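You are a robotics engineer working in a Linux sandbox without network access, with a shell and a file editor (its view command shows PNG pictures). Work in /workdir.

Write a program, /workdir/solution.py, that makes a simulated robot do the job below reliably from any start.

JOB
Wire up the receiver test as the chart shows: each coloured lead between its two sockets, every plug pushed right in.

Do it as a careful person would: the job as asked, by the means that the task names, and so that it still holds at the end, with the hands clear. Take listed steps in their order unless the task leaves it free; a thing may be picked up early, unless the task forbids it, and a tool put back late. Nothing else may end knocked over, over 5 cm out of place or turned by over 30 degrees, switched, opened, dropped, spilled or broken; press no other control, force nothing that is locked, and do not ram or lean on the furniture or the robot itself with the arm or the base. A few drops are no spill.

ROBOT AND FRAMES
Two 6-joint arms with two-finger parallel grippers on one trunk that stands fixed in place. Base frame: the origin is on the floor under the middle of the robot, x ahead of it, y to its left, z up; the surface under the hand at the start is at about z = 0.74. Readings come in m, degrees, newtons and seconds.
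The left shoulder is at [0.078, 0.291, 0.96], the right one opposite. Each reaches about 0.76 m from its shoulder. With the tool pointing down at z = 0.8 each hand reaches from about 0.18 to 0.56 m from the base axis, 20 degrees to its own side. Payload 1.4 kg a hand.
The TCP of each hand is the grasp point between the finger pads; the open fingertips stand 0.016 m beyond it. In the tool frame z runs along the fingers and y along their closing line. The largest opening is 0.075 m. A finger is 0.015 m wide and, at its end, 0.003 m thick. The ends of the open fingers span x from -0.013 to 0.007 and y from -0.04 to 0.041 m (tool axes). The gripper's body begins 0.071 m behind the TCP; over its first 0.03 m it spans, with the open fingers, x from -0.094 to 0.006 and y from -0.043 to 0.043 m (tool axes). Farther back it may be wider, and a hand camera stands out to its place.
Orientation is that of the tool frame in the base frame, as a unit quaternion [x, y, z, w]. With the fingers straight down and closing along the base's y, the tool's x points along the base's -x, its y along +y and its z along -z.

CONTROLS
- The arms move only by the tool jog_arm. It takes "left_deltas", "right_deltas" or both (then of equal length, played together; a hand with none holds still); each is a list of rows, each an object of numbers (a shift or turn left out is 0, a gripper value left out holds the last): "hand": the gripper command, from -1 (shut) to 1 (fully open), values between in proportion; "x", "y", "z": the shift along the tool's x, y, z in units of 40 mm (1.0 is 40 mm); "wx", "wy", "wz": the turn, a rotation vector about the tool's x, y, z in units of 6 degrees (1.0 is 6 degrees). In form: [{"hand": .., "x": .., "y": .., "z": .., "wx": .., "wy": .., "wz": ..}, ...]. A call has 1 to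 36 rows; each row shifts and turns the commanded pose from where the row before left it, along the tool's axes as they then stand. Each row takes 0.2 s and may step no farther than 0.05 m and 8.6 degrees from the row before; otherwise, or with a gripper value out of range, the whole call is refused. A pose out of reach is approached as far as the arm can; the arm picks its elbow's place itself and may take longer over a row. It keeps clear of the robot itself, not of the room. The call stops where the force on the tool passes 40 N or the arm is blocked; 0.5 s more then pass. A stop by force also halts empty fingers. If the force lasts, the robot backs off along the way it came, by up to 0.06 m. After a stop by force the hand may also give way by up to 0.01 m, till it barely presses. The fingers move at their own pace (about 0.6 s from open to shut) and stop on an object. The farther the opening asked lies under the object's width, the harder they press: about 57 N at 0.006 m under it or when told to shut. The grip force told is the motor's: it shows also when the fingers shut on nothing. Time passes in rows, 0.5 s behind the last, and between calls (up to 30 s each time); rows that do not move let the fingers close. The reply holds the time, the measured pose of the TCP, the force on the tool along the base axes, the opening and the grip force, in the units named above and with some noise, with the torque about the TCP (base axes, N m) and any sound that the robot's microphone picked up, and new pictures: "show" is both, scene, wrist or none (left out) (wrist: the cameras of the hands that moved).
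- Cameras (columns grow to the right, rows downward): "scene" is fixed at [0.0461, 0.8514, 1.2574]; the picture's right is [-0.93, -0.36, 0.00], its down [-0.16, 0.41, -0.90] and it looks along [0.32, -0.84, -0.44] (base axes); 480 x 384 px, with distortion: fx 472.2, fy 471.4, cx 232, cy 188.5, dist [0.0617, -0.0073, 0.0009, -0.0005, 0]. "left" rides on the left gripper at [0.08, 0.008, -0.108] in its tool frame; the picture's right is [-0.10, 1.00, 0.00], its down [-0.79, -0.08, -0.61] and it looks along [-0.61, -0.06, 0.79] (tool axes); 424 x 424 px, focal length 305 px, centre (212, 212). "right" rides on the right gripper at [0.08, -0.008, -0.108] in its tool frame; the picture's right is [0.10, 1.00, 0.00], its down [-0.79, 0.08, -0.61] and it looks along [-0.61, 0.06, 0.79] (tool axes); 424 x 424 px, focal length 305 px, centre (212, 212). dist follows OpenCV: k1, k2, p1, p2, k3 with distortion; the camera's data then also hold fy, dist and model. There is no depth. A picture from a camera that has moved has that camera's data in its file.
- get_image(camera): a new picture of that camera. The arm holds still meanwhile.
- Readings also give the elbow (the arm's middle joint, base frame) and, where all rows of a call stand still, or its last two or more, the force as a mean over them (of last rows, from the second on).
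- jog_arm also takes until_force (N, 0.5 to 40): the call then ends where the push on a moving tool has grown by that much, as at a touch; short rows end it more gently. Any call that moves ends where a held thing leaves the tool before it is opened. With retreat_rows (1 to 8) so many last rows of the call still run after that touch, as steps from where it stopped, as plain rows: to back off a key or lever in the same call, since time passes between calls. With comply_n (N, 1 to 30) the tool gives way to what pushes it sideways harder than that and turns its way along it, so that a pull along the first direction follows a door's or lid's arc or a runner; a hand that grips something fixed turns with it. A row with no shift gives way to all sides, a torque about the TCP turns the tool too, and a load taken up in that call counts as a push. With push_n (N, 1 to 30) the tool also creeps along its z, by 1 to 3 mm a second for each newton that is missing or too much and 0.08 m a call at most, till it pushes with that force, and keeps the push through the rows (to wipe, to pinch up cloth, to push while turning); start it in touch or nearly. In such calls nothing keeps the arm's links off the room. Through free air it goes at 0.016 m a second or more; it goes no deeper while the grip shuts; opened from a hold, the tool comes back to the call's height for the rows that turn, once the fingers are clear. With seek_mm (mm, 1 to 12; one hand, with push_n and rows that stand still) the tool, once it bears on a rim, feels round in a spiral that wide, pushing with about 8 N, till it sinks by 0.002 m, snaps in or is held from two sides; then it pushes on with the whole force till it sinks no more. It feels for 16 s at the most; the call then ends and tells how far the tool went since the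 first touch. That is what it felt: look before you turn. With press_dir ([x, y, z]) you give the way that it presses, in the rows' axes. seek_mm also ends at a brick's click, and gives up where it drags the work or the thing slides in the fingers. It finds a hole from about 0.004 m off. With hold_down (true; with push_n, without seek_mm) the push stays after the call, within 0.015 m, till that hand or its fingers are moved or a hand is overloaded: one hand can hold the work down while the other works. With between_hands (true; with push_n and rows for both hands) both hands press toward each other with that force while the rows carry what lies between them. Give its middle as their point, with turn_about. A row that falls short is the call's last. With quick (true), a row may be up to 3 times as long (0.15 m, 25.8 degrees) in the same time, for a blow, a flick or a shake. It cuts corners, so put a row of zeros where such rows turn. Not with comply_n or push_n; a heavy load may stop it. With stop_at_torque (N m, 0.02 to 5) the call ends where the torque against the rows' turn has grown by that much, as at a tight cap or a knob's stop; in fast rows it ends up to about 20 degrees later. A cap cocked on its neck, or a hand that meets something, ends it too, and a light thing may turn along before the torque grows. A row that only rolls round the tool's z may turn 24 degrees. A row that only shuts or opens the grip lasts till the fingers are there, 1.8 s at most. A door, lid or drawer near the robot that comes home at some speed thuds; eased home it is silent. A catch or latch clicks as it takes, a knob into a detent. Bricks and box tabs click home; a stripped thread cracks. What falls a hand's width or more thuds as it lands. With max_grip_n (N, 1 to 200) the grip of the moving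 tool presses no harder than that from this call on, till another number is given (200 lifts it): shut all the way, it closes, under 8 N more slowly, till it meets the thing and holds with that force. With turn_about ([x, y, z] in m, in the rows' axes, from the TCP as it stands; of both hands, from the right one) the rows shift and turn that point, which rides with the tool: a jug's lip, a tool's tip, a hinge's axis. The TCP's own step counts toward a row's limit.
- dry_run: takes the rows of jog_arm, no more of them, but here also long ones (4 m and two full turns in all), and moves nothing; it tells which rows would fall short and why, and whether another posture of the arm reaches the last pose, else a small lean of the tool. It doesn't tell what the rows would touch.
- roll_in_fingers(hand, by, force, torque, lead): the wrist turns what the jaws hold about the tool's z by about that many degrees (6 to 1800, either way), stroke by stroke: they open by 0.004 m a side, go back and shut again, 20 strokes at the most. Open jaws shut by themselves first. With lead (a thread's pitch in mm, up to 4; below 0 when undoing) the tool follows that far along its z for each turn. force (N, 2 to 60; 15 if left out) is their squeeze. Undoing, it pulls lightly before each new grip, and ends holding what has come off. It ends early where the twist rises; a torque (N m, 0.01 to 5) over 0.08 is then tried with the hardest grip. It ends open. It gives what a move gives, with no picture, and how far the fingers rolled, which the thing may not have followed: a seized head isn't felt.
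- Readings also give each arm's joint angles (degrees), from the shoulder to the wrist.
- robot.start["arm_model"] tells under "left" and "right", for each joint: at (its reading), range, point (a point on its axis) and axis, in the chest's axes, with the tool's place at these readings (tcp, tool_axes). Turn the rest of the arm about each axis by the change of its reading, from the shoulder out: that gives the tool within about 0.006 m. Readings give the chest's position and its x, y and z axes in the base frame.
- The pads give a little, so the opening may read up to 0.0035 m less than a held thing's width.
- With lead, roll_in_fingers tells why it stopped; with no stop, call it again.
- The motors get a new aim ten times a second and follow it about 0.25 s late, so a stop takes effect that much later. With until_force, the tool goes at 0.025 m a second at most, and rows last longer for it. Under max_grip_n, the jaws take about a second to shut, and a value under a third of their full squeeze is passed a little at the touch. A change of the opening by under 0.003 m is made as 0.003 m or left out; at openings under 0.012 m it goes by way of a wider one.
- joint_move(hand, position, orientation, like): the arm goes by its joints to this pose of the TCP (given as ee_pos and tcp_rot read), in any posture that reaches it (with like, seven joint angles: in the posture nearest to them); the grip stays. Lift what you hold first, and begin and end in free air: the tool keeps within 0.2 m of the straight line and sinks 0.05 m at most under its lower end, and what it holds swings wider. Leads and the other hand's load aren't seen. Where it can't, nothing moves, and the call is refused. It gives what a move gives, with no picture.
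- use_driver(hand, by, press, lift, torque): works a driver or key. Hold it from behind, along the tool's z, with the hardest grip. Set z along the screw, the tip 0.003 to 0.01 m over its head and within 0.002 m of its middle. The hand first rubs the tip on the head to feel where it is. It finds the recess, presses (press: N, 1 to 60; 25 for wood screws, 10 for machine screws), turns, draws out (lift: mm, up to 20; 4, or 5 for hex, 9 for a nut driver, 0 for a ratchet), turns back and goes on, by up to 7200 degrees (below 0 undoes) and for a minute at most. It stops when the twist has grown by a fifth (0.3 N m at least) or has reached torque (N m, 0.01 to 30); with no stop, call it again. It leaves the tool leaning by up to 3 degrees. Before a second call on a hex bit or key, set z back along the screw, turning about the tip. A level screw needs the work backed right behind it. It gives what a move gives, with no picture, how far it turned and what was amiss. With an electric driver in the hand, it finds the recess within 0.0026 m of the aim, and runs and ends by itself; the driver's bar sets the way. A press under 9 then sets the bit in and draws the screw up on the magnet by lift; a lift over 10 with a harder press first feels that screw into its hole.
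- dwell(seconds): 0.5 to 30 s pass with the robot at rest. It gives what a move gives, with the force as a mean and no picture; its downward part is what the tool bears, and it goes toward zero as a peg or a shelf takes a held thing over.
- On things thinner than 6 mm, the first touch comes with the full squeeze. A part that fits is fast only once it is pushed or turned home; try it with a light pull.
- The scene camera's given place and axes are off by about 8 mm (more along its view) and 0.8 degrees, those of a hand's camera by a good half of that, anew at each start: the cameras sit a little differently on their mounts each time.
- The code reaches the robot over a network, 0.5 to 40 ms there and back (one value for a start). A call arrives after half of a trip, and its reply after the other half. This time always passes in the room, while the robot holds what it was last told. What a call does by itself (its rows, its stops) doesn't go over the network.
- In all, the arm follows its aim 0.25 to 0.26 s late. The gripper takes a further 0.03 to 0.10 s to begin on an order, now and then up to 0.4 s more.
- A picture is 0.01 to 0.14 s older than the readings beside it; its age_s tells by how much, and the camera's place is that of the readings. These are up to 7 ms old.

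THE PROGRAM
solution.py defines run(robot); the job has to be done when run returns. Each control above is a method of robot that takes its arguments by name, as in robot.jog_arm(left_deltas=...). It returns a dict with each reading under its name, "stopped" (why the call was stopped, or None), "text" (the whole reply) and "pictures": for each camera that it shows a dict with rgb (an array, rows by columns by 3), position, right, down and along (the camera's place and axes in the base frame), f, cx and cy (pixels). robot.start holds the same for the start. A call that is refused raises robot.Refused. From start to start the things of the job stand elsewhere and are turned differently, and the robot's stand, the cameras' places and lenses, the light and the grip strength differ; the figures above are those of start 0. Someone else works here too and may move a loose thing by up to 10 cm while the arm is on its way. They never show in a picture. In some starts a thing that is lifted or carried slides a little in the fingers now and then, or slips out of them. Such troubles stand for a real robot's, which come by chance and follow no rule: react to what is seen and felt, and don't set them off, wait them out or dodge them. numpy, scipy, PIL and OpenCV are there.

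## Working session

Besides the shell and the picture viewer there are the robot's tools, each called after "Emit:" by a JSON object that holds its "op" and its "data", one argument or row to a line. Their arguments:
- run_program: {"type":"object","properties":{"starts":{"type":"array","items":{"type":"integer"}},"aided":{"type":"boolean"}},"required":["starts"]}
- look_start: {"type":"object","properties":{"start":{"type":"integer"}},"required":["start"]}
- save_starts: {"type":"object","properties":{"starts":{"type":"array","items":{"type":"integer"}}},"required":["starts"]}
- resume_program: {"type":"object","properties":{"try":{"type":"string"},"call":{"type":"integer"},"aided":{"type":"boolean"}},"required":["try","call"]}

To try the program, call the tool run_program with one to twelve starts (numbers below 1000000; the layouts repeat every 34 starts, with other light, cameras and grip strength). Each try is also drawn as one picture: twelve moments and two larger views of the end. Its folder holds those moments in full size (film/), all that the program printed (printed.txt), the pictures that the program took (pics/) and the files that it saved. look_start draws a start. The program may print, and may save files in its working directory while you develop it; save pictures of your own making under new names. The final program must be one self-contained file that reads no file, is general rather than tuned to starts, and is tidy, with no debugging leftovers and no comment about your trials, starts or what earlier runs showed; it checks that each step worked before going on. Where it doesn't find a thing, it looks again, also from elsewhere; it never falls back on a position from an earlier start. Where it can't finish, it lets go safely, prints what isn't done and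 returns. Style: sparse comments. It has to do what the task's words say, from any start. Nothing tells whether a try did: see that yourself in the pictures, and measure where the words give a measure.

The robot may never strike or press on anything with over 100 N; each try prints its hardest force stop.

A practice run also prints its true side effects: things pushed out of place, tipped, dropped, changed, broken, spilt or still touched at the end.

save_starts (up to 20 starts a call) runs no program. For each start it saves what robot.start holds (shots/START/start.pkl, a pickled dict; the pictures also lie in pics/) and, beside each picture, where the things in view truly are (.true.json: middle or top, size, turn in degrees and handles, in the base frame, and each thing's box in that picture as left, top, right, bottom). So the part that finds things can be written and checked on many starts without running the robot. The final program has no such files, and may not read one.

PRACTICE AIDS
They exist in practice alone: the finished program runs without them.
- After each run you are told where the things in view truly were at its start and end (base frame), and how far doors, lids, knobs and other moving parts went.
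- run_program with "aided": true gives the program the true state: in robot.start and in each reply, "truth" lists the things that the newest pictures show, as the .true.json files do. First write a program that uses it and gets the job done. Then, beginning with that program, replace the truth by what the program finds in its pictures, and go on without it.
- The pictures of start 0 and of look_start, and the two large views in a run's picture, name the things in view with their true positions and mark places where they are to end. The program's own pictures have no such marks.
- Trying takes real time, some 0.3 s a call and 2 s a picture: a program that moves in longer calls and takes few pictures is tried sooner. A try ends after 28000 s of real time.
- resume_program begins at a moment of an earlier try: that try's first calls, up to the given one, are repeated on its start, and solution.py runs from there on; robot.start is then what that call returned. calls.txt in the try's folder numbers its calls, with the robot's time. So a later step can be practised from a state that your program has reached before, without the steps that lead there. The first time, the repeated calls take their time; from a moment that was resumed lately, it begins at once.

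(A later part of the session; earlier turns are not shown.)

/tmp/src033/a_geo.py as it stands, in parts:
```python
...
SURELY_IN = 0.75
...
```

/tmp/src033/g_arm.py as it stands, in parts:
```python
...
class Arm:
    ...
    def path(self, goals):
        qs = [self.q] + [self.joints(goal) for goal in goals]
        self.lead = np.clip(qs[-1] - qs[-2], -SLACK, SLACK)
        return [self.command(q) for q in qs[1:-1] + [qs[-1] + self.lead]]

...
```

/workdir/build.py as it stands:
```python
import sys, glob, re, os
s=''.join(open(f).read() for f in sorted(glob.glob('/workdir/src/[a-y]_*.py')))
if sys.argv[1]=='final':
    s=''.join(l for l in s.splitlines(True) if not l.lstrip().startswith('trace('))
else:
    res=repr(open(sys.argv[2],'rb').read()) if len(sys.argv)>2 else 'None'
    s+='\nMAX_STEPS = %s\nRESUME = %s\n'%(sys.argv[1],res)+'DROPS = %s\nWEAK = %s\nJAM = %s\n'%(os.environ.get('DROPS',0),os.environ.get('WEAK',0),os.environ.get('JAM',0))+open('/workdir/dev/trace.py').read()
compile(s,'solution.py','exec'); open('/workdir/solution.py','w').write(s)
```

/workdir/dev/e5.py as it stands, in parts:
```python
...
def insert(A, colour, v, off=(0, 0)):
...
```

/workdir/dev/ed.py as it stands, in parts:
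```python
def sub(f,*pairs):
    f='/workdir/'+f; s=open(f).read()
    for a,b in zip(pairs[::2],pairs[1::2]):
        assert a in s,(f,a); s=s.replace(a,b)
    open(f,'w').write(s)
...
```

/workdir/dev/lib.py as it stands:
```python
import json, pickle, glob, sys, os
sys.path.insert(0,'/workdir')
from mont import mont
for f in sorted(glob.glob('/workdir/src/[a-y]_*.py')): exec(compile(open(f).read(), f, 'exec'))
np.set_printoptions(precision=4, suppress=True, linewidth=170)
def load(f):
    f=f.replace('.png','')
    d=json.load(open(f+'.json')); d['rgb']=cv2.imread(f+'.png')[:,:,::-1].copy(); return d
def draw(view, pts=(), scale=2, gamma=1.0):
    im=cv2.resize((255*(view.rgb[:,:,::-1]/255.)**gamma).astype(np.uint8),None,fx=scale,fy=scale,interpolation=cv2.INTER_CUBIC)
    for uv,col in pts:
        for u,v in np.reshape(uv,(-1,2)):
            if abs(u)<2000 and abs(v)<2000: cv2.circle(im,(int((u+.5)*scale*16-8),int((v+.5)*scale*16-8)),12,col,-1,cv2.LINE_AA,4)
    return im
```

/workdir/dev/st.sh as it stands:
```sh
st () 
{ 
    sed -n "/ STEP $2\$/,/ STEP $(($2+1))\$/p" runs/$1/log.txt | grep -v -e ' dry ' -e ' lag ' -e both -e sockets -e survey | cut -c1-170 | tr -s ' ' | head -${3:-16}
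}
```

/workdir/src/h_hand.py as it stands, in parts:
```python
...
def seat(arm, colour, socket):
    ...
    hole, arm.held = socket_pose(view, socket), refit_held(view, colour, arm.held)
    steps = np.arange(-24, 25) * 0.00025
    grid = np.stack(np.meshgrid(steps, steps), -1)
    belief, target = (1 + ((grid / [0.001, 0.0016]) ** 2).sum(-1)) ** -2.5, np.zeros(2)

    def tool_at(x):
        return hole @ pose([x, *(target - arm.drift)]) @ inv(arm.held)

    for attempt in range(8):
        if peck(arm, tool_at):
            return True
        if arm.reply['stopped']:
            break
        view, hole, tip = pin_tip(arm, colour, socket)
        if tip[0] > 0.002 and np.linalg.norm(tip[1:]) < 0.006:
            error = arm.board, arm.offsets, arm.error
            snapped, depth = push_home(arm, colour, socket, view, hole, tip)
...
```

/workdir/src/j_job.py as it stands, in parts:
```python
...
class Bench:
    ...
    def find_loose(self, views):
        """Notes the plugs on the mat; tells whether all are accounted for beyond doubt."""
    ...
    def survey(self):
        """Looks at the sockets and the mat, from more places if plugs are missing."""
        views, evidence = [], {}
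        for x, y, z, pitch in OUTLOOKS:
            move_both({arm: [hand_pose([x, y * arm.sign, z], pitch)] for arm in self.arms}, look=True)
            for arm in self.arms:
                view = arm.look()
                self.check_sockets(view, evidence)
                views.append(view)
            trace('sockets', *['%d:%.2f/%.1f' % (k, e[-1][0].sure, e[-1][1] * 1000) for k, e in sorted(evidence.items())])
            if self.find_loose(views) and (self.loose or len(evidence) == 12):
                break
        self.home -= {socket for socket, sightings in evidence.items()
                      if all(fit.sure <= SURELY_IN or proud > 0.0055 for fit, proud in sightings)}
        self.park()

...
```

View /workdir/v/a.png

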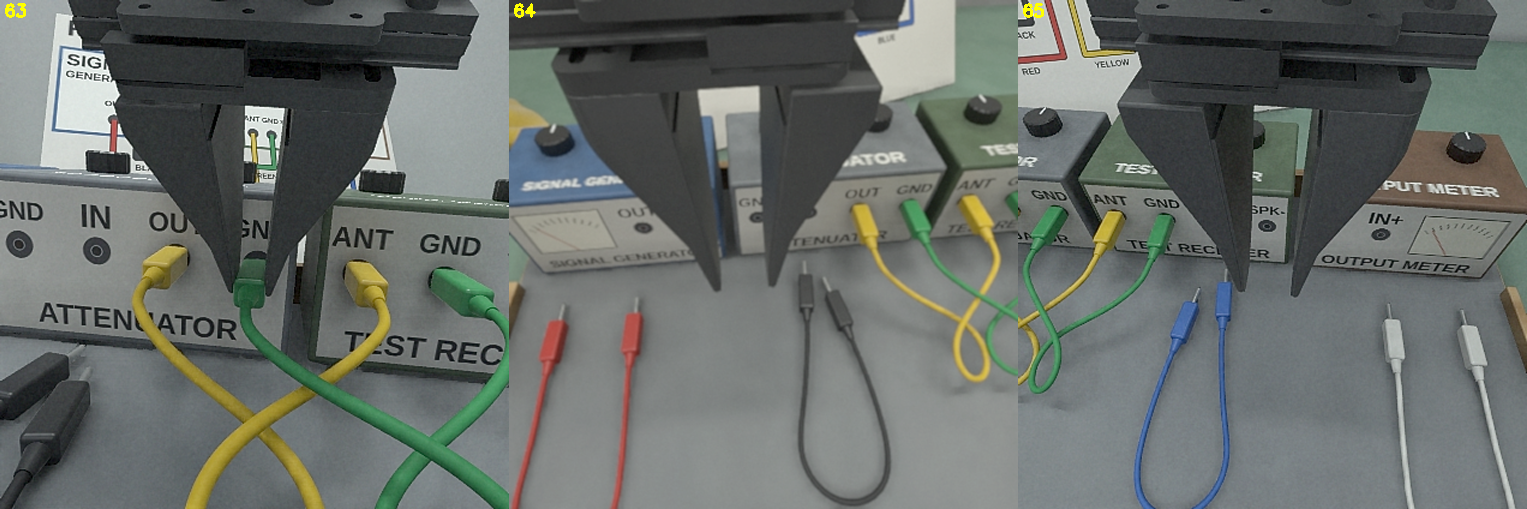

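```bash
cd /workdir; cat > /tmp/e3.py <<'E'
import sys; sys.path.insert(0,'/workdir/dev')
from ed import *
sub('src/j_job.py', '''            if self.find_loose(views) and (self.loose or len(evidence) == 12):
                break
        self.home -= {socket for socket, sightings in evidence.items()
                      if all(fit.sure <= SURELY_IN or proud > 0.0055 for fit, proud in sightings)}
''', '''            doubted = {socket for socket, sightings in evidence.items()
                       if all(fit.sure <= SURELY_IN or proud > 0.0055 for fit, proud in sightings)} & self.home
            if self.find_loose(views) and not doubted and (self.loose or len(evidence) == 12):
                break
        self.home -= doubted
''')
sub('src/h_hand.py','for attempt in range(8):','for attempt in range(10):')
E
python3 /tmp/e3.py; python3 build.py 100; python3 - <<'E'
import glob,re,collections
# how often would a single sighting doubt a seated plug, by socket
c=collections.Counter(); n=collections.Counter()
for f in glob.glob('/workdir/runs/035*/log.txt')+glob.glob('/workdir/runs/03[01]*/log.txt'):
    for l in open(f):
        if ' sockets ' in l:
            for k,s,p in re.findall(r'(\d+):(-?[\d.]+)/(-?[\d.]+)',l):
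                if float(s)>.75: n[int(k)]+=1; c[int(k)]+=float(p)>4
print(sorted(c.items()),sorted(n.items()))
E
```

```text
[(0, 0), (1, 0), (2, 2), (3, 0), (4, 0), (5, 0), (6, 0), (7, 0), (8, 1), (9, 0), (10, 0), (11, 0)] [(0, 141), (1, 30), (2, 236), (3, 45), (4, 353), (5, 291), (6, 348), (7, 312), (8, 54), (9, 60), (10, 22), (11, 203)]
```

Emit:
{"op": "run_program", "data": {
  "starts": [324,325,326,327,328,329,330,331,332,333,334,335]
}}

```text
start 324: the program ran to its end; ended at 489 s after 345 calls; force stops 0; side effects: none; picture: runs/036_start324/film.png
truly, at the start (base frame, m): red test lead middle [0.271, 0.362, 0.753]; red banana plug middle [0.36, 0.386, 0.756], turned -93.0 degrees; red banana plug middle [0.356, 0.328, 0.756], turned -93.0 degrees; black test lead middle [0.258, 0.142, 0.753]; black banana plug middle [0.347, 0.166, 0.756], turned -93.0 degrees; black banana plug middle [0.344, 0.108, 0.756], turned -93.0 degrees; yellow test lead middle [0.264, 0.252, 0.753]; yellow banana plug middle [0.353, 0.276, 0.756], turned -93.0 degrees; yellow banana plug middle [0.35, 0.218, 0.756], turned -93.0 degrees; green test lead middle [0.246, -0.078, 0.753]; green banana plug middle [0.335, -0.053, 0.756], turned -93.0 degrees; green banana plug middle [0.332, -0.111, 0.756], turned -93.0 degrees; blue test lead middle [0.252, 0.032, 0.753]; blue banana plug middle [0.341, 0.056, 0.756], turned -93.0 degrees; blue banana plug middle [0.338, -0.002, 0.756], turned -93.0 degrees; white test lead middle [0.24, -0.187, 0.753]
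truly, at the end (base frame, m): red test lead middle [0.33, 0.252, 0.8]; red banana plug middle [0.401, 0.183, 0.802], turned -94.0 degrees; red banana plug middle [0.408, 0.311, 0.802], turned -93.0 degrees; black test lead middle [0.319, 0.251, 0.785]; black banana plug middle [0.406, 0.271, 0.802], turned -93.0 degrees; black banana plug middle [0.403, 0.223, 0.802], turned -93.0 degrees; yellow test lead middle [0.322, 0.1, 0.788]; yellow banana plug middle [0.394, 0.056, 0.802], turned -94.0 degrees; yellow banana plug middle [0.399, 0.143, 0.802], turned -93.0 degrees; green test lead middle [0.319, 0.066, 0.792]; green banana plug middle [0.391, 0.016, 0.802], turned -94.0 degrees; green banana plug middle [0.396, 0.103, 0.802], turned -93.0 degrees; blue test lead middle [0.304, -0.084, 0.79]; blue banana plug middle [0.389, -0.025, 0.802], turned -93.0 degrees; blue banana plug middle [0.382, -0.152, 0.802], turned -94.0 degrees; white test lead middle [0.306, -0.079, 0.794]
Planning anew: no arm reaches the white plug.
Planning anew: no arm reaches the white plug.
12 of 12 plugs are pushed home.

start 325: the program ran to its end; ended at 478 s after 303 calls; force stops 0; side effects: none; picture: runs/036_start325/film.png
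truly, at the start (base frame, m): red test lead middle [0.381, 0.292, 0.753]; red banana plug middle [0.468, 0.321, 0.756], turned -90.0 degrees; red banana plug middle [0.468, 0.263, 0.756], turned -90.0 degrees; black test lead middle [0.382, 0.072, 0.753]; black banana plug middle [0.469, 0.101, 0.756], turned -90.0 degrees; black banana plug middle [0.469, 0.043, 0.756], turned -90.0 degrees; yellow test lead middle [0.381, 0.182, 0.753]; yellow banana plug middle [0.469, 0.211, 0.756], turned -90.0 degrees; yellow banana plug middle [0.469, 0.153, 0.756], turned -90.0 degrees; green test lead middle [0.383, -0.148, 0.753]; green banana plug middle [0.47, -0.119, 0.756], turned -90.0 degrees; green banana plug middle [0.47, -0.177, 0.756], turned -90.0 degrees; blue test lead middle [0.382, -0.038, 0.753]; blue banana plug middle [0.469, -0.009, 0.756], turned -90.0 degrees; blue banana plug middle [0.47, -0.067, 0.756], turned -90.0 degrees; white test lead middle [0.383, -0.258, 0.753]
truly, at the end (base frame, m): red test lead middle [0.447, 0.187, 0.792]; red banana plug middle [0.522, 0.122, 0.802], turned -91.0 degrees; red banana plug middle [0.521, 0.249, 0.802], turned -89.0 degrees; black test lead middle [0.437, 0.171, 0.791]; black banana plug middle [0.521, 0.209, 0.802], turned -90.0 degrees; black banana plug middle [0.522, 0.161, 0.802], turned -90.0 degrees; yellow test lead middle [0.448, 0.034, 0.789]; yellow banana plug middle [0.522, -0.006, 0.802], turned -90.0 degrees; yellow banana plug middle [0.522, 0.081, 0.802], turned -89.0 degrees; green test lead middle [0.447, 0.0, 0.792]; green banana plug middle [0.522, -0.046, 0.802], turned -90.0 degrees; green banana plug middle [0.522, 0.041, 0.802], turned -89.0 degrees; blue test lead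 middle [0.441, -0.151, 0.791]; blue banana plug middle [0.522, -0.087, 0.802], turned -90.0 degrees; blue banana plug middle [0.523, -0.214, 0.802], turned -90.0 degrees; white test lead middle [0.442, -0.146, 0.794]
Planning anew: the fingers did not close well on the yellow plug.
12 of 12 plugs are pushed home.

start 326: the program ran to its end; ended at 409 s after 269 calls; force stops 0; side effects: none; picture: runs/036_start326/film.png
truly, at the start (base frame, m): red test lead middle [0.309, 0.2, 0.753]; red banana plug middle [0.398, 0.227, 0.756], turned -91.0 degrees; red banana plug middle [0.396, 0.169, 0.756], turned -91.0 degrees; black test lead middle [0.305, -0.02, 0.753]; black banana plug middle [0.393, 0.007, 0.756], turned -91.0 degrees; black banana plug middle [0.392, -0.051, 0.756], turned -91.0 degrees; yellow test lead middle [0.307, 0.09, 0.753]; yellow banana plug middle [0.395, 0.117, 0.756], turned -91.0 degrees; yellow banana plug middle [0.394, 0.059, 0.756], turned -91.0 degrees; green test lead middle [0.301, -0.24, 0.753]; green banana plug middle [0.389, -0.213, 0.756], turned -91.0 degrees; green banana plug middle [0.388, -0.271, 0.756], turned -91.0 degrees; blue test lead middle [0.303, -0.13, 0.753]; blue banana plug middle [0.391, -0.103, 0.756], turned -91.0 degrees; blue banana plug middle [0.39, -0.161, 0.756], turned -91.0 degrees; white test lead middle [0.299, -0.35, 0.753]
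truly, at the end (base frame, m): red test lead middle [0.373, 0.091, 0.799]; red banana plug middle [0.445, 0.027, 0.802], turned -92.0 degrees; red banana plug middle [0.448, 0.154, 0.802], turned -91.0 degrees; black test lead middle [0.362, 0.091, 0.786]; black banana plug middle [0.447, 0.114, 0.802], turned -91.0 degrees; black banana plug middle [0.446, 0.066, 0.802], turned -91.0 degrees; yellow test lead middle [0.37, -0.059, 0.789]; yellow banana plug middle [0.443, -0.102, 0.802], turned -92.0 degrees; yellow banana plug middle [0.445, -0.014, 0.802], turned -91.0 degrees; green test lead middle [0.368, -0.093, 0.792]; green banana plug middle [0.443, -0.142, 0.802], turned -92.0 degrees; green banana plug middle [0.444, -0.054, 0.802], turned -91.0 degrees; blue test lead middle [0.359, -0.244, 0.791]; blue banana plug middle [0.442, -0.182, 0.802], turned -91.0 degrees; blue banana plug middle [0.439, -0.309, 0.802], turned -91.0 degrees; white test lead middle [0.36, -0.24, 0.794]
12 of 12 plugs are pushed home.

start 327: the program ran to its end; ended at 407 s after 272 calls; force stops 0; side effects: none; picture: runs/036_start327/film.png
truly, at the start (base frame, m): red test lead middle [0.284, 0.292, 0.753]; red banana plug middle [0.371, 0.321, 0.756], turned -90.0 degrees; red banana plug middle [0.371, 0.263, 0.756], turned -90.0 degrees; black test lead middle [0.284, 0.072, 0.753]; black banana plug middle [0.371, 0.101, 0.756], turned -90.0 degrees; black banana plug middle [0.371, 0.043, 0.756], turned -90.0 degrees; yellow test lead middle [0.284, 0.182, 0.753]; yellow banana plug middle [0.371, 0.211, 0.756], turned -90.0 degrees; yellow banana plug middle [0.371, 0.153, 0.756], turned -90.0 degrees; green test lead middle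 [0.283, -0.148, 0.753]; green banana plug middle [0.371, -0.119, 0.756], turned -90.0 degrees; green banana plug middle [0.371, -0.177, 0.756], turned -90.0 degrees; blue test lead middle [0.284, -0.038, 0.753]; blue banana plug middle [0.371, -0.009, 0.756], turned -90.0 degrees; blue banana plug middle [0.371, -0.067, 0.756], turned -90.0 degrees; white test lead middle [0.283, -0.258, 0.753]
truly, at the end (base frame, m): red test lead middle [0.35, 0.184, 0.799]; red banana plug middle [0.423, 0.121, 0.802], turned -90.0 degrees; red banana plug middle [0.423, 0.249, 0.802], turned -89.0 degrees; black test lead middle [0.338, 0.184, 0.785]; black banana plug middle [0.423, 0.209, 0.802], turned -90.0 degrees; black banana plug middle [0.423, 0.161, 0.802], turned -90.0 degrees; yellow test lead middle [0.349, 0.034, 0.789]; yellow banana plug middle [0.423, -0.007, 0.802], turned -90.0 degrees; yellow banana plug middle [0.423, 0.081, 0.802], turned -90.0 degrees; green test lead middle [0.348, 0.001, 0.792]; green banana plug middle [0.423, -0.047, 0.802], turned -90.0 degrees; green banana plug middle [0.423, 0.041, 0.802], turned -90.0 degrees; blue test lead middle [0.341, -0.15, 0.791]; blue banana plug middle [0.423, -0.087, 0.802], turned -90.0 degrees; blue banana plug middle [0.423, -0.214, 0.802], turned -90.0 degrees; white test lead middle [0.343, -0.145, 0.794]
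12 of 12 plugs are pushed home.

start 328: the program ran to its end; ended at 466 s after 314 calls; force stops 0; side effects: none; picture: runs/036_start328/film.png
truly, at the start (base frame, m): red test lead middle [0.243, 0.25, 0.753]; red banana plug middle [0.33, 0.28, 0.756], turned -89.0 degrees; red banana plug middle [0.331, 0.222, 0.756], turned -89.0 degrees; black test lead middle [0.246, 0.03, 0.753]; black banana plug middle [0.333, 0.06, 0.756], turned -89.0 degrees; black banana plug middle [0.333, 0.002, 0.756], turned -89.0 degrees; yellow test lead middle [0.244, 0.14, 0.753]; yellow banana plug middle [0.331, 0.17, 0.756], turned -89.0 degrees; yellow banana plug middle [0.332, 0.112, 0.756], turned -89.0 degrees; green test lead middle [0.248, -0.19, 0.753]; green banana plug middle [0.335, -0.16, 0.756], turned -89.0 degrees; green banana plug middle [0.336, -0.218, 0.756], turned -89.0 degrees; blue test lead middle [0.247, -0.08, 0.753]; blue banana plug middle [0.334, -0.05, 0.756], turned -89.0 degrees; blue banana plug middle [0.335, -0.108, 0.756], turned -89.0 degrees; white test lead middle [0.25, -0.3, 0.753]
truly, at the end (base frame, m): red test lead middle [0.309, 0.144, 0.791]; red banana plug middle [0.385, 0.081, 0.802], turned -90.0 degrees; red banana plug middle [0.383, 0.209, 0.802], turned -89.0 degrees; black test lead middle [0.3, 0.127, 0.791]; black banana plug middle [0.383, 0.169, 0.802], turned -89.0 degrees; black banana plug middle [0.384, 0.121, 0.802], turned -89.0 degrees; yellow test lead middle [0.311, -0.007, 0.789]; yellow banana plug middle [0.386, -0.047, 0.802], turned -90.0 degrees; yellow banana plug middle [0.385, 0.041, 0.802], turned -89.0 degrees; green test lead middle [0.31, -0.041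, 0.792]; green banana plug middle [0.387, -0.087, 0.802], turned -90.0 degrees; green banana plug middle [0.385, 0.001, 0.802], turned -89.0 degrees; blue test lead middle [0.306, -0.192, 0.791]; blue banana plug middle [0.387, -0.127, 0.802], turned -89.0 degrees; blue banana plug middle [0.388, -0.255, 0.802], turned -90.0 degrees; white test lead middle [0.307, -0.188, 0.794]
12 of 12 plugs are pushed home.

start 329: the program ran to its end; ended at 437 s after 282 calls; force stops 0; side effects: none; picture: runs/036_start329/film.png
truly, at the start (base frame, m): red test lead middle [0.327, 0.252, 0.753]; red banana plug middle [0.416, 0.276, 0.756], turned -93.0 degrees; red banana plug middle [0.413, 0.218, 0.756], turned -93.0 degrees; black test lead middle [0.316, 0.032, 0.753]; black banana plug middle [0.405, 0.056, 0.756], turned -93.0 degrees; black banana plug middle [0.402, -0.001, 0.756], turned -93.0 degrees; yellow test lead middle [0.322, 0.142, 0.753]; yellow banana plug middle [0.411, 0.166, 0.756], turned -93.0 degrees; yellow banana plug middle [0.408, 0.108, 0.756], turned -93.0 degrees; green test lead middle [0.306, -0.188, 0.753]; green banana plug middle [0.394, -0.163, 0.756], turned -93.0 degrees; green banana plug middle [0.392, -0.221, 0.756], turned -93.0 degrees; blue test lead middle [0.311, -0.078, 0.753]; blue banana plug middle [0.4, -0.053, 0.756], turned -93.0 degrees; blue banana plug middle [0.397, -0.111, 0.756], turned -93.0 degrees; white test lead middle [0.3, -0.298, 0.753]
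truly, at the end (base frame, m): red test lead middle [0.388, 0.14, 0.799]; red banana plug middle [0.458, 0.074, 0.802], turned -93.0 degrees; red banana plug middle [0.464, 0.202, 0.802], turned -92.0 degrees; black test lead middle [0.376, 0.141, 0.786]; black banana plug middle [0.463, 0.162, 0.802], turned -93.0 degrees; black banana plug middle [0.46, 0.114, 0.802], turned -93.0 degrees; yellow test lead middle [0.38, -0.01, 0.789]; yellow banana plug middle [0.452, -0.054, 0.802], turned -93.0 degrees; yellow banana plug middle [0.456, 0.034, 0.802], turned -92.0 degrees; green test lead middle [0.377, -0.043, 0.793]; green banana plug middle [0.45, -0.094, 0.802], turned -93.0 degrees; green banana plug middle [0.454, -0.006, 0.802], turned -92.0 degrees; blue test lead middle [0.363, -0.193, 0.791]; blue banana plug middle [0.448, -0.134, 0.802], turned -92.0 degrees; blue banana plug middle [0.442, -0.261, 0.802], turned -93.0 degrees; white test lead middle [0.365, -0.188, 0.794]
12 of 12 plugs are pushed home.

start 330: the program ran to its end; ended at 437 s after 285 calls; force stops 0; side effects: none; picture: runs/036_start330/film.png
truly, at the start (base frame, m): red test lead middle [0.381, 0.309, 0.753]; red banana plug middle [0.47, 0.332, 0.756], turned -94.0 degrees; red banana plug middle [0.467, 0.275, 0.756], turned -94.0 degrees; black test lead middle [0.367, 0.089, 0.753]; black banana plug middle [0.456, 0.113, 0.756], turned -94.0 degrees; black banana plug middle [0.453, 0.055, 0.756], turned -94.0 degrees; yellow test lead middle [0.374, 0.199, 0.753]; yellow banana plug middle [0.463, 0.223, 0.756], turned -94.0 degrees; yellow banana plug middle [0.46, 0.165, 0.756], turned -94.0 degrees; green test lead middle [0.353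, -0.13, 0.753]; green banana plug middle [0.442, -0.107, 0.756], turned -94.0 degrees; green banana plug middle [0.439, -0.165, 0.756], turned -94.0 degrees; blue test lead middle [0.36, -0.02, 0.753]; blue banana plug middle [0.449, 0.003, 0.756], turned -94.0 degrees; blue banana plug middle [0.446, -0.055, 0.756], turned -94.0 degrees; white test lead middle [0.346, -0.24, 0.753]
truly, at the end (base frame, m): red test lead middle [0.441, 0.197, 0.799]; red banana plug middle [0.51, 0.13, 0.802], turned -94.0 degrees; red banana plug middle [0.518, 0.257, 0.802], turned -93.0 degrees; black test lead middle [0.429, 0.198, 0.786]; black banana plug middle [0.516, 0.217, 0.802], turned -94.0 degrees; black banana plug middle [0.513, 0.169, 0.802], turned -94.0 degrees; yellow test lead middle [0.43, 0.047, 0.788]; yellow banana plug middle [0.502, 0.002, 0.802], turned -94.0 degrees; yellow banana plug middle [0.507, 0.089, 0.802], turned -93.0 degrees; green test lead middle [0.427, 0.013, 0.792]; green banana plug middle [0.499, -0.038, 0.802], turned -94.0 degrees; green banana plug middle [0.505, 0.05, 0.802], turned -93.0 degrees; blue test lead middle [0.411, -0.137, 0.791]; blue banana plug middle [0.497, -0.078, 0.802], turned -93.0 degrees; blue banana plug middle [0.489, -0.206, 0.802], turned -94.0 degrees; white test lead middle [0.413, -0.132, 0.794]
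12 of 12 plugs are pushed home.

start 331: the program ran to its end; ended at 513 s after 315 calls; force stops 0; side effects: none; picture: runs/036_start331/film.png
truly, at the start (base frame, m): red test lead middle [0.383, 0.151, 0.753]; red banana plug middle [0.471, 0.18, 0.756], turned -90.0 degrees; red banana plug middle [0.47, 0.122, 0.756], turned -90.0 degrees; black test lead middle [0.382, -0.069, 0.753]; black banana plug middle [0.47, -0.04, 0.756], turned -90.0 degrees; black banana plug middle [0.469, -0.098, 0.756], turned -90.0 degrees; yellow test lead middle [0.383, 0.041, 0.753]; yellow banana plug middle [0.47, 0.07, 0.756], turned -90.0 degrees; yellow banana plug middle [0.47, 0.012, 0.756], turned -90.0 degrees; green test lead middle [0.381, -0.289, 0.753]; green banana plug middle [0.469, -0.26, 0.756], turned -90.0 degrees; green banana plug middle [0.468, -0.318, 0.756], turned -90.0 degrees; blue test lead middle [0.382, -0.179, 0.753]; blue banana plug middle [0.469, -0.15, 0.756], turned -90.0 degrees; blue banana plug middle [0.469, -0.208, 0.756], turned -90.0 degrees; white test lead middle [0.381, -0.399, 0.753]
truly, at the end (base frame, m): red test lead middle [0.448, 0.044, 0.791]; red banana plug middle [0.523, -0.02, 0.802], turned -91.0 degrees; red banana plug middle [0.523, 0.107, 0.802], turned -89.0 degrees; black test lead middle [0.439, 0.028, 0.791]; black banana plug middle [0.523, 0.067, 0.802], turned -90.0 degrees; black banana plug middle [0.523, 0.019, 0.802], turned -90.0 degrees; yellow test lead middle [0.448, -0.108, 0.788]; yellow banana plug middle [0.522, -0.148, 0.802], turned -91.0 degrees; yellow banana plug middle [0.522, -0.061, 0.802], turned -90.0 degrees; green test lead middle [0.447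, -0.141, 0.792]; green banana plug middle [0.522, -0.188, 0.802], turned -91.0 degrees; green banana plug middle [0.522, -0.101, 0.802], turned -90.0 degrees; blue test lead middle [0.439, -0.292, 0.791]; blue banana plug middle [0.522, -0.229, 0.802], turned -90.0 degrees; blue banana plug middle [0.521, -0.356, 0.802], turned -91.0 degrees; white test lead middle [0.441, -0.286, 0.794]
12 of 12 plugs are pushed home.

start 332: the program ran to its end; ended at 461 s after 297 calls; force stops 0; side effects: none; picture: runs/036_start332/film.png
truly, at the start (base frame, m): red test lead middle [0.343, 0.302, 0.753]; red banana plug middle [0.43, 0.33, 0.756], turned -91.0 degrees; red banana plug middle [0.43, 0.272, 0.756], turned -91.0 degrees; black test lead middle [0.34, 0.082, 0.753]; black banana plug middle [0.428, 0.11, 0.756], turned -91.0 degrees; black banana plug middle [0.427, 0.052, 0.756], turned -91.0 degrees; yellow test lead middle [0.341, 0.192, 0.753]; yellow banana plug middle [0.429, 0.22, 0.756], turned -91.0 degrees; yellow banana plug middle [0.429, 0.162, 0.756], turned -91.0 degrees; green test lead middle [0.338, -0.138, 0.753]; green banana plug middle [0.425, -0.11, 0.756], turned -91.0 degrees; green banana plug middle [0.425, -0.168, 0.756], turned -91.0 degrees; blue test lead middle [0.339, -0.028, 0.753]; blue banana plug middle [0.427, 0.0, 0.756], turned -91.0 degrees; blue banana plug middle [0.426, -0.058, 0.756], turned -91.0 degrees; white test lead middle [0.336, -0.248, 0.753]
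truly, at the end (base frame, m): red test lead middle [0.408, 0.194, 0.799]; red banana plug middle [0.48, 0.13, 0.802], turned -91.0 degrees; red banana plug middle [0.481, 0.258, 0.802], turned -90.0 degrees; black test lead middle [0.396, 0.194, 0.786]; black banana plug middle [0.481, 0.218, 0.802], turned -91.0 degrees; black banana plug middle [0.481, 0.17, 0.802], turned -91.0 degrees; yellow test lead middle [0.405, 0.043, 0.789]; yellow banana plug middle [0.479, 0.002, 0.802], turned -91.0 degrees; yellow banana plug middle [0.48, 0.09, 0.802], turned -90.0 degrees; green test lead middle [0.403, 0.009, 0.792]; green banana plug middle [0.478, -0.038, 0.802], turned -91.0 degrees; green banana plug middle [0.479, 0.05, 0.802], turned -90.0 degrees; blue test lead middle [0.395, -0.141, 0.79]; blue banana plug middle [0.478, -0.078, 0.802], turned -90.0 degrees; blue banana plug middle [0.476, -0.206, 0.802], turned -91.0 degrees; white test lead middle [0.397, -0.136, 0.794]
Planning anew: the white plug found no hole.
12 of 12 plugs are pushed home.

start 333: the program ran to its end; ended at 416 s after 269 calls; force stops 0; side effects: none; picture: runs/036_start333/film.png
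truly, at the start (base frame, m): red test lead middle [0.323, 0.304, 0.753]; red banana plug middle [0.412, 0.328, 0.756], turned -93.0 degrees; red banana plug middle [0.409, 0.27, 0.756], turned -93.0 degrees; black test lead middle [0.311, 0.084, 0.753]; black banana plug middle [0.4, 0.108, 0.756], turned -93.0 degrees; black banana plug middle [0.397, 0.051, 0.756], turned -93.0 degrees; yellow test lead middle [0.317, 0.194, 0.753]; yellow banana plug middle [0.406, 0.218, 0.756], turned -93.0 degrees; yellow banana plug middle [0.403, 0.16, 0.756], turned -93.0 degrees; green test lead middle [0.299, -0.135, 0.753]; green banana plug middle [0.388, -0.111, 0.756], turned -93.0 degrees; green banana plug middle [0.385, -0.169, 0.756], turned -93.0 degrees; blue test lead middle [0.305, -0.025, 0.753]; blue banana plug middle [0.394, -0.001, 0.756], turned -93.0 degrees; blue banana plug middle [0.391, -0.059, 0.756], turned -93.0 degrees; white test lead middle [0.293, -0.245, 0.753]
truly, at the end (base frame, m): red test lead middle [0.382, 0.197, 0.8]; red banana plug middle [0.453, 0.125, 0.802], turned -93.0 degrees; red banana plug middle [0.46, 0.253, 0.802], turned -93.0 degrees; black test lead middle [0.372, 0.188, 0.787]; black banana plug middle [0.458, 0.213, 0.802], turned -93.0 degrees; black banana plug middle [0.456, 0.165, 0.802], turned -93.0 degrees; yellow test lead middle [0.374, 0.043, 0.789]; yellow banana plug middle [0.446, -0.002, 0.802], turned -94.0 degrees; yellow banana plug middle [0.451, 0.085, 0.802], turned -93.0 degrees; green test lead middle [0.371, 0.009, 0.792]; green banana plug middle [0.444, -0.042, 0.802], turned -94.0 degrees; green banana plug middle [0.449, 0.045, 0.802], turned -93.0 degrees; blue test lead middle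 [0.357, -0.141, 0.791]; blue banana plug middle [0.442, -0.082, 0.802], turned -93.0 degrees; blue banana plug middle [0.435, -0.21, 0.802], turned -94.0 degrees; white test lead middle [0.358, -0.136, 0.794]
12 of 12 plugs are pushed home.

start 334: the program ran to its end; ended at 451 s after 282 calls; force stops 0; side effects: none; picture: runs/036_start334/film.png
truly, at the start (base frame, m): red test lead middle [0.37, 0.146, 0.753]; red banana plug middle [0.458, 0.173, 0.756], turned -91.0 degrees; red banana plug middle [0.457, 0.115, 0.756], turned -91.0 degrees; black test lead middle [0.365, -0.074, 0.753]; black banana plug middle [0.453, -0.047, 0.756], turned -91.0 degrees; black banana plug middle [0.452, -0.105, 0.756], turned -91.0 degrees; yellow test lead middle [0.367, 0.036, 0.753]; yellow banana plug middle [0.456, 0.063, 0.756], turned -91.0 degrees; yellow banana plug middle [0.454, 0.005, 0.756], turned -91.0 degrees; green test lead middle [0.36, -0.294, 0.753]; green banana plug middle [0.448, -0.267, 0.756], turned -91.0 degrees; green banana plug middle [0.447, -0.325, 0.756], turned -91.0 degrees; blue test lead middle [0.363, -0.184, 0.753]; blue banana plug middle [0.451, -0.157, 0.756], turned -91.0 degrees; blue banana plug middle [0.45, -0.215, 0.756], turned -91.0 degrees; white test lead middle [0.358, -0.404, 0.753]
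truly, at the end (base frame, m): red test lead middle [0.433, 0.039, 0.801]; red banana plug middle [0.506, -0.028, 0.802], turned -92.0 degrees; red banana plug middle [0.508, 0.1, 0.802], turned -91.0 degrees; black test lead middle [0.422, 0.037, 0.785]; black banana plug middle [0.508, 0.06, 0.802], turned -91.0 degrees; black banana plug middle [0.506, 0.012, 0.802], turned -91.0 degrees; yellow test lead middle [0.43, -0.115, 0.789]; yellow banana plug middle [0.503, -0.156, 0.802], turned -92.0 degrees; yellow banana plug middle [0.505, -0.068, 0.802], turned -91.0 degrees; green test lead middle [0.428, -0.147, 0.792]; green banana plug middle [0.502, -0.196, 0.802], turned -91.0 degrees; green banana plug middle [0.504, -0.108, 0.802], turned -91.0 degrees; blue test lead middle [0.418, -0.298, 0.79]; blue banana plug middle [0.501, -0.236, 0.802], turned -91.0 degrees; blue banana plug middle [0.498, -0.364, 0.802], turned -92.0 degrees; white test lead middle [0.42, -0.293, 0.794]
12 of 12 plugs are pushed home.

start 335: the program ran to its end; ended at 408 s after 264 calls; force stops 0; side effects: none; picture: runs/036_start335/film.png
truly, at the start (base frame, m): red test lead middle [0.369, 0.365, 0.753]; red banana plug middle [0.458, 0.389, 0.756], turned -93.0 degrees; red banana plug middle [0.455, 0.331, 0.756], turned -93.0 degrees; black test lead middle [0.357, 0.146, 0.753]; black banana plug middle [0.446, 0.17, 0.756], turned -93.0 degrees; black banana plug middle [0.443, 0.112, 0.756], turned -93.0 degrees; yellow test lead middle [0.363, 0.255, 0.753]; yellow banana plug middle [0.452, 0.28, 0.756], turned -93.0 degrees; yellow banana plug middle [0.449, 0.222, 0.756], turned -93.0 degrees; green test lead middle [0.345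, -0.074, 0.753]; green banana plug middle [0.434, -0.05, 0.756], turned -93.0 degrees; green banana plug middle [0.431, -0.108, 0.756], turned -93.0 degrees; blue test lead middle [0.351, 0.036, 0.753]; blue banana plug middle [0.44, 0.06, 0.756], turned -93.0 degrees; blue banana plug middle [0.437, 0.002, 0.756], turned -93.0 degrees; white test lead middle [0.339, -0.184, 0.753]
truly, at the end (base frame, m): red test lead middle [0.429, 0.253, 0.799]; red banana plug middle [0.499, 0.187, 0.802], turned -93.0 degrees; red banana plug middle [0.506, 0.314, 0.802], turned -93.0 degrees; black test lead middle [0.417, 0.254, 0.786]; black banana plug middle [0.503, 0.274, 0.802], turned -93.0 degrees; black banana plug middle [0.501, 0.227, 0.802], turned -93.0 degrees; yellow test lead middle [0.42, 0.104, 0.789]; yellow banana plug middle [0.492, 0.059, 0.802], turned -94.0 degrees; yellow banana plug middle [0.497, 0.147, 0.802], turned -93.0 degrees; green test lead middle [0.417, 0.07, 0.792]; green banana plug middle [0.49, 0.019, 0.802], turned -94.0 degrees; green banana plug middle [0.494, 0.107, 0.802], turned -93.0 degrees; blue test lead middle [0.402, -0.08, 0.79]; blue banana plug middle [0.487, -0.021, 0.802], turned -93.0 degrees; blue banana plug middle [0.48, -0.149, 0.802], turned -94.0 degrees; white test lead middle [0.404, -0.076, 0.794]
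12 of 12 plugs are pushed home.
```

```bash
cd /workdir; dev/sm.sh '036_*' 1 | grep -v -e END -e 'base' -e '^[0-9]*@[0-9]*$' | cut -c1-200; S=$(dev/sm.sh 036_start332 | grep 'no hole' | cut -d@ -f1); . dev/st.sh; st 036_start332 $S 80 | grep -e tip -e held -e gripped -e plug | cut -c1-130
```

```text
== 036_start324
17@254 SETBACK no arm reaches the white plug s2
18@276 SETBACK no arm reaches the white plug s2
19@298 SEAT white -41 -256 -9 10 L p38 g(0,0) t-3 t4 P t9 P t10 P t11 i5.34 s1
20@315 AGAIN 10 R g(0,0) t11 P snap s1
== 036_start325
5@75 SEAT yellow -62 136 3 4 L p38 g(4,0) SETBACK the fingers did not close well on the yellow plug s12
7@103 SEAT yellow -57 188 41 6 L p38 g(-1,-1) t-1 t0 t0 t4 P snap s9 s10
16@251 SEAT red -61 303 22 3 L p38 nofix#129 g(0,-1) t3 P t10 P t11 P snap s2
== 036_start326
== 036_start327
17@252 SEAT white -61 -299 -35 9 R p38 nofix#125 nofix#126 g(-1,-2) t-3 t4 P t11 P snap s0 s0 s0
== 036_start328
9@144 SEAT green -58 -187 -40 5 R p38 g(0,1) HELD[0.0, 2.2]None t-2 t4 P snap s8
== 036_start329
8@117 SEAT green -58 -188 -41 5 R p38 g(-1,-1) t2 t-3 t-1 t6 P snap s8
10@149 SEAT black -53 97 -28 2 L p38 g(0,0) t1 t-2 t-1 t0 t0 t2 P snap s6
12@185 SEAT blue -43 -111 8 11 R p38 BLOCKED [1.4 2.3 7.1] g(-1,-1) t5 P snap s5
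13@204 SEAT blue -54 -101 41 8 R p38 g(0,0) t3 P t11 P snap s4
15@234 SEAT red -61 303 23 3 L p38 nofix#122 g(0,1) t-3 t-1 t0 t5 P snap s2
== 036_start330
5@77 SEAT yellow -63 136 1 4 L p38 g(-1,-1) t-1 t0 t0 t4 P t12 P t15 P snap s11
8@126 SEAT green -58 -187 -41 5 R p38 g(0,-1) HELD[-0.0, 2.1]None t4 P snap s8
17@267 SEAT white -61 -299 -36 9 R p38 nofix#131 nofix#132 g(0,-1) t3 P t10 P snap s0 s0 s0
== 036_start331
5@75 SEAT yellow -63 136 3 4 R p38 g(0,2) HELD[0.0, 2.6]None t3 P t6 P t6 P t7 i7.68 s11
6@91 AGAIN 4 R g(0,-2) t8 P snap s11
13@202 SEAT blue -43 -113 7 11 R p38 g(0,0) t-2 t-1 t0 t0 t0 t7 P snap s? s5
14@222 SEAT blue -53 -98 42 8 R p38 g(1,-1) t-1 t0 t0 t6 P snap s? s4
18@294 SEAT white -61 -299 -35 9 R p38 nofix#156 nofix#157 g(0,-1) t-2 t-1 t2 t8 P snap s0 s0 s0
== 036_start332
16@238 SEAT white -63 -256 -4 10 R p38 g(0,0) HELD[0.0, 6.0]None t1 t-3 t2 t0 t-3 t2 t-3 t2 t1 t0 t-9 SETBACK the white plug found no hole s2
== 036_start333
5@72 SEAT yellow -63 136 2 4 L p38 g(1,1) t-2 t-1 t5 P t13 P snap s11
== 036_start334
13@198 SEAT blue -55 -96 43 8 R p38 g(2,-2) t-2 t2 t-2 t5 P snap s4
14@216 SEAT red -64 246 1 0 L p38 g(0,0) t-2 t-1 t0 t6 P snap s3
16@247 SEAT white -63 -255 -3 10 R p38 g(-1,-1) t-2 t-1 t0 t4 P snap s1
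== 036_start335
 241 364.7 plug [ -62.6 -256.7 6.7] [-0. -0. -3.8] [0.68 0.73 0.06] [-0. -0.5 -0.5]
 242 365.7 plug [ -62.7 -257.2 6.5] [-0. -0. -5.3] [0.4 0.23 0.06] [-0. -0.5 -0.1]
 244 367.6 gripped 0.0108 12, 14 [ 0.4 0. -0.2]
 245 369.8 held [ 0. -0. 6.] [0.57 0.06 0.01]
 246 372.3 tip [ 1.3 -0.3 0.2] drift [ 2.3 -1. ] [-0.1 0. 0.3]
 247 374.9 tip [-3.1 1. -3.7] drift [ 2.1 -0.7] [-0.3 1.5 0.5]
 248 377.5 tip [ 1.9 -0.3 -0.2] drift [ 2.5 -2.3] [-0.1 0.4 0.4]
 249 380.1 tip [ 0.5 -0.3 0.1] drift [ 2.2 -1.9] [-0.2 0.4 0.4]
 250 382.7 tip [-3.3 1. -2.2] drift [ 2. -1.2] [0. 0.9 0.5]
 251 385.3 tip [ 1.7 -0.2 -0.3] drift [ 2.4 -1.7] [-0. 0.6 0.2]
 252 387.9 tip [-3.1 1.1 -2.4] drift [ 2.2 -1.1] [-0.1 1. 0.5]
 253 390.5 tip [ 1.9 -0.3 -0.5] drift [ 2.8 -1.7] [0.1 0. 0.3]
 254 393.1 tip [ 0.6 -0.2 -0.2] drift [ 2.8 -1. ] [-0.1 0.6 0.3]
 255 395.7 tip [ 0.3 -0.3 -0.3] drift [ 2.5 -2. ] [-0. 0.6 0.5]
 256 397.9 tip [-8.8 -2.2 -0.8] drift [0. 0.] [-0. 0.3 -0. ]
 263 406.4 SETBACK the white plug found no hole
```

```bash
cd /workdir; sed -n '/ STEP 16$/,/ STEP 17$/p' runs/036_start332/log.txt | grep -o '#[0-9]*' | tr '\n' ' '; N=$(sed -n '/ STEP 16$/,/ STEP 17$/p' runs/036_start332/log.txt | grep -o '#[0-9]*' | head -1 | tr -d '#'); python3 dev/show.py 036_start332 a.png 4 3 $((N+2)) $((N+3)) $((N+4)) $((N+5)) crop=150,130,275,280 g=1; cp v/a.png v/b.png;  python3 dev/show.py 036_start332 a.png 4 3 $((N+2)) $((N+3)) $((N+4)) $((N+5)) crop=150,130,275,280 g=1 bare=1; python3 -c "
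import cv2,numpy as np
cv2.imwrite('v/a.png',np.vstack([cv2.imread('v/b.png'),cv2.imread('v/a.png')]))"
```

```text
#122 #123 #124 #125 #126 #127 #128 #129 #130 #131 #132 #133 #134 #135 #136 #137 #138 #139 
```

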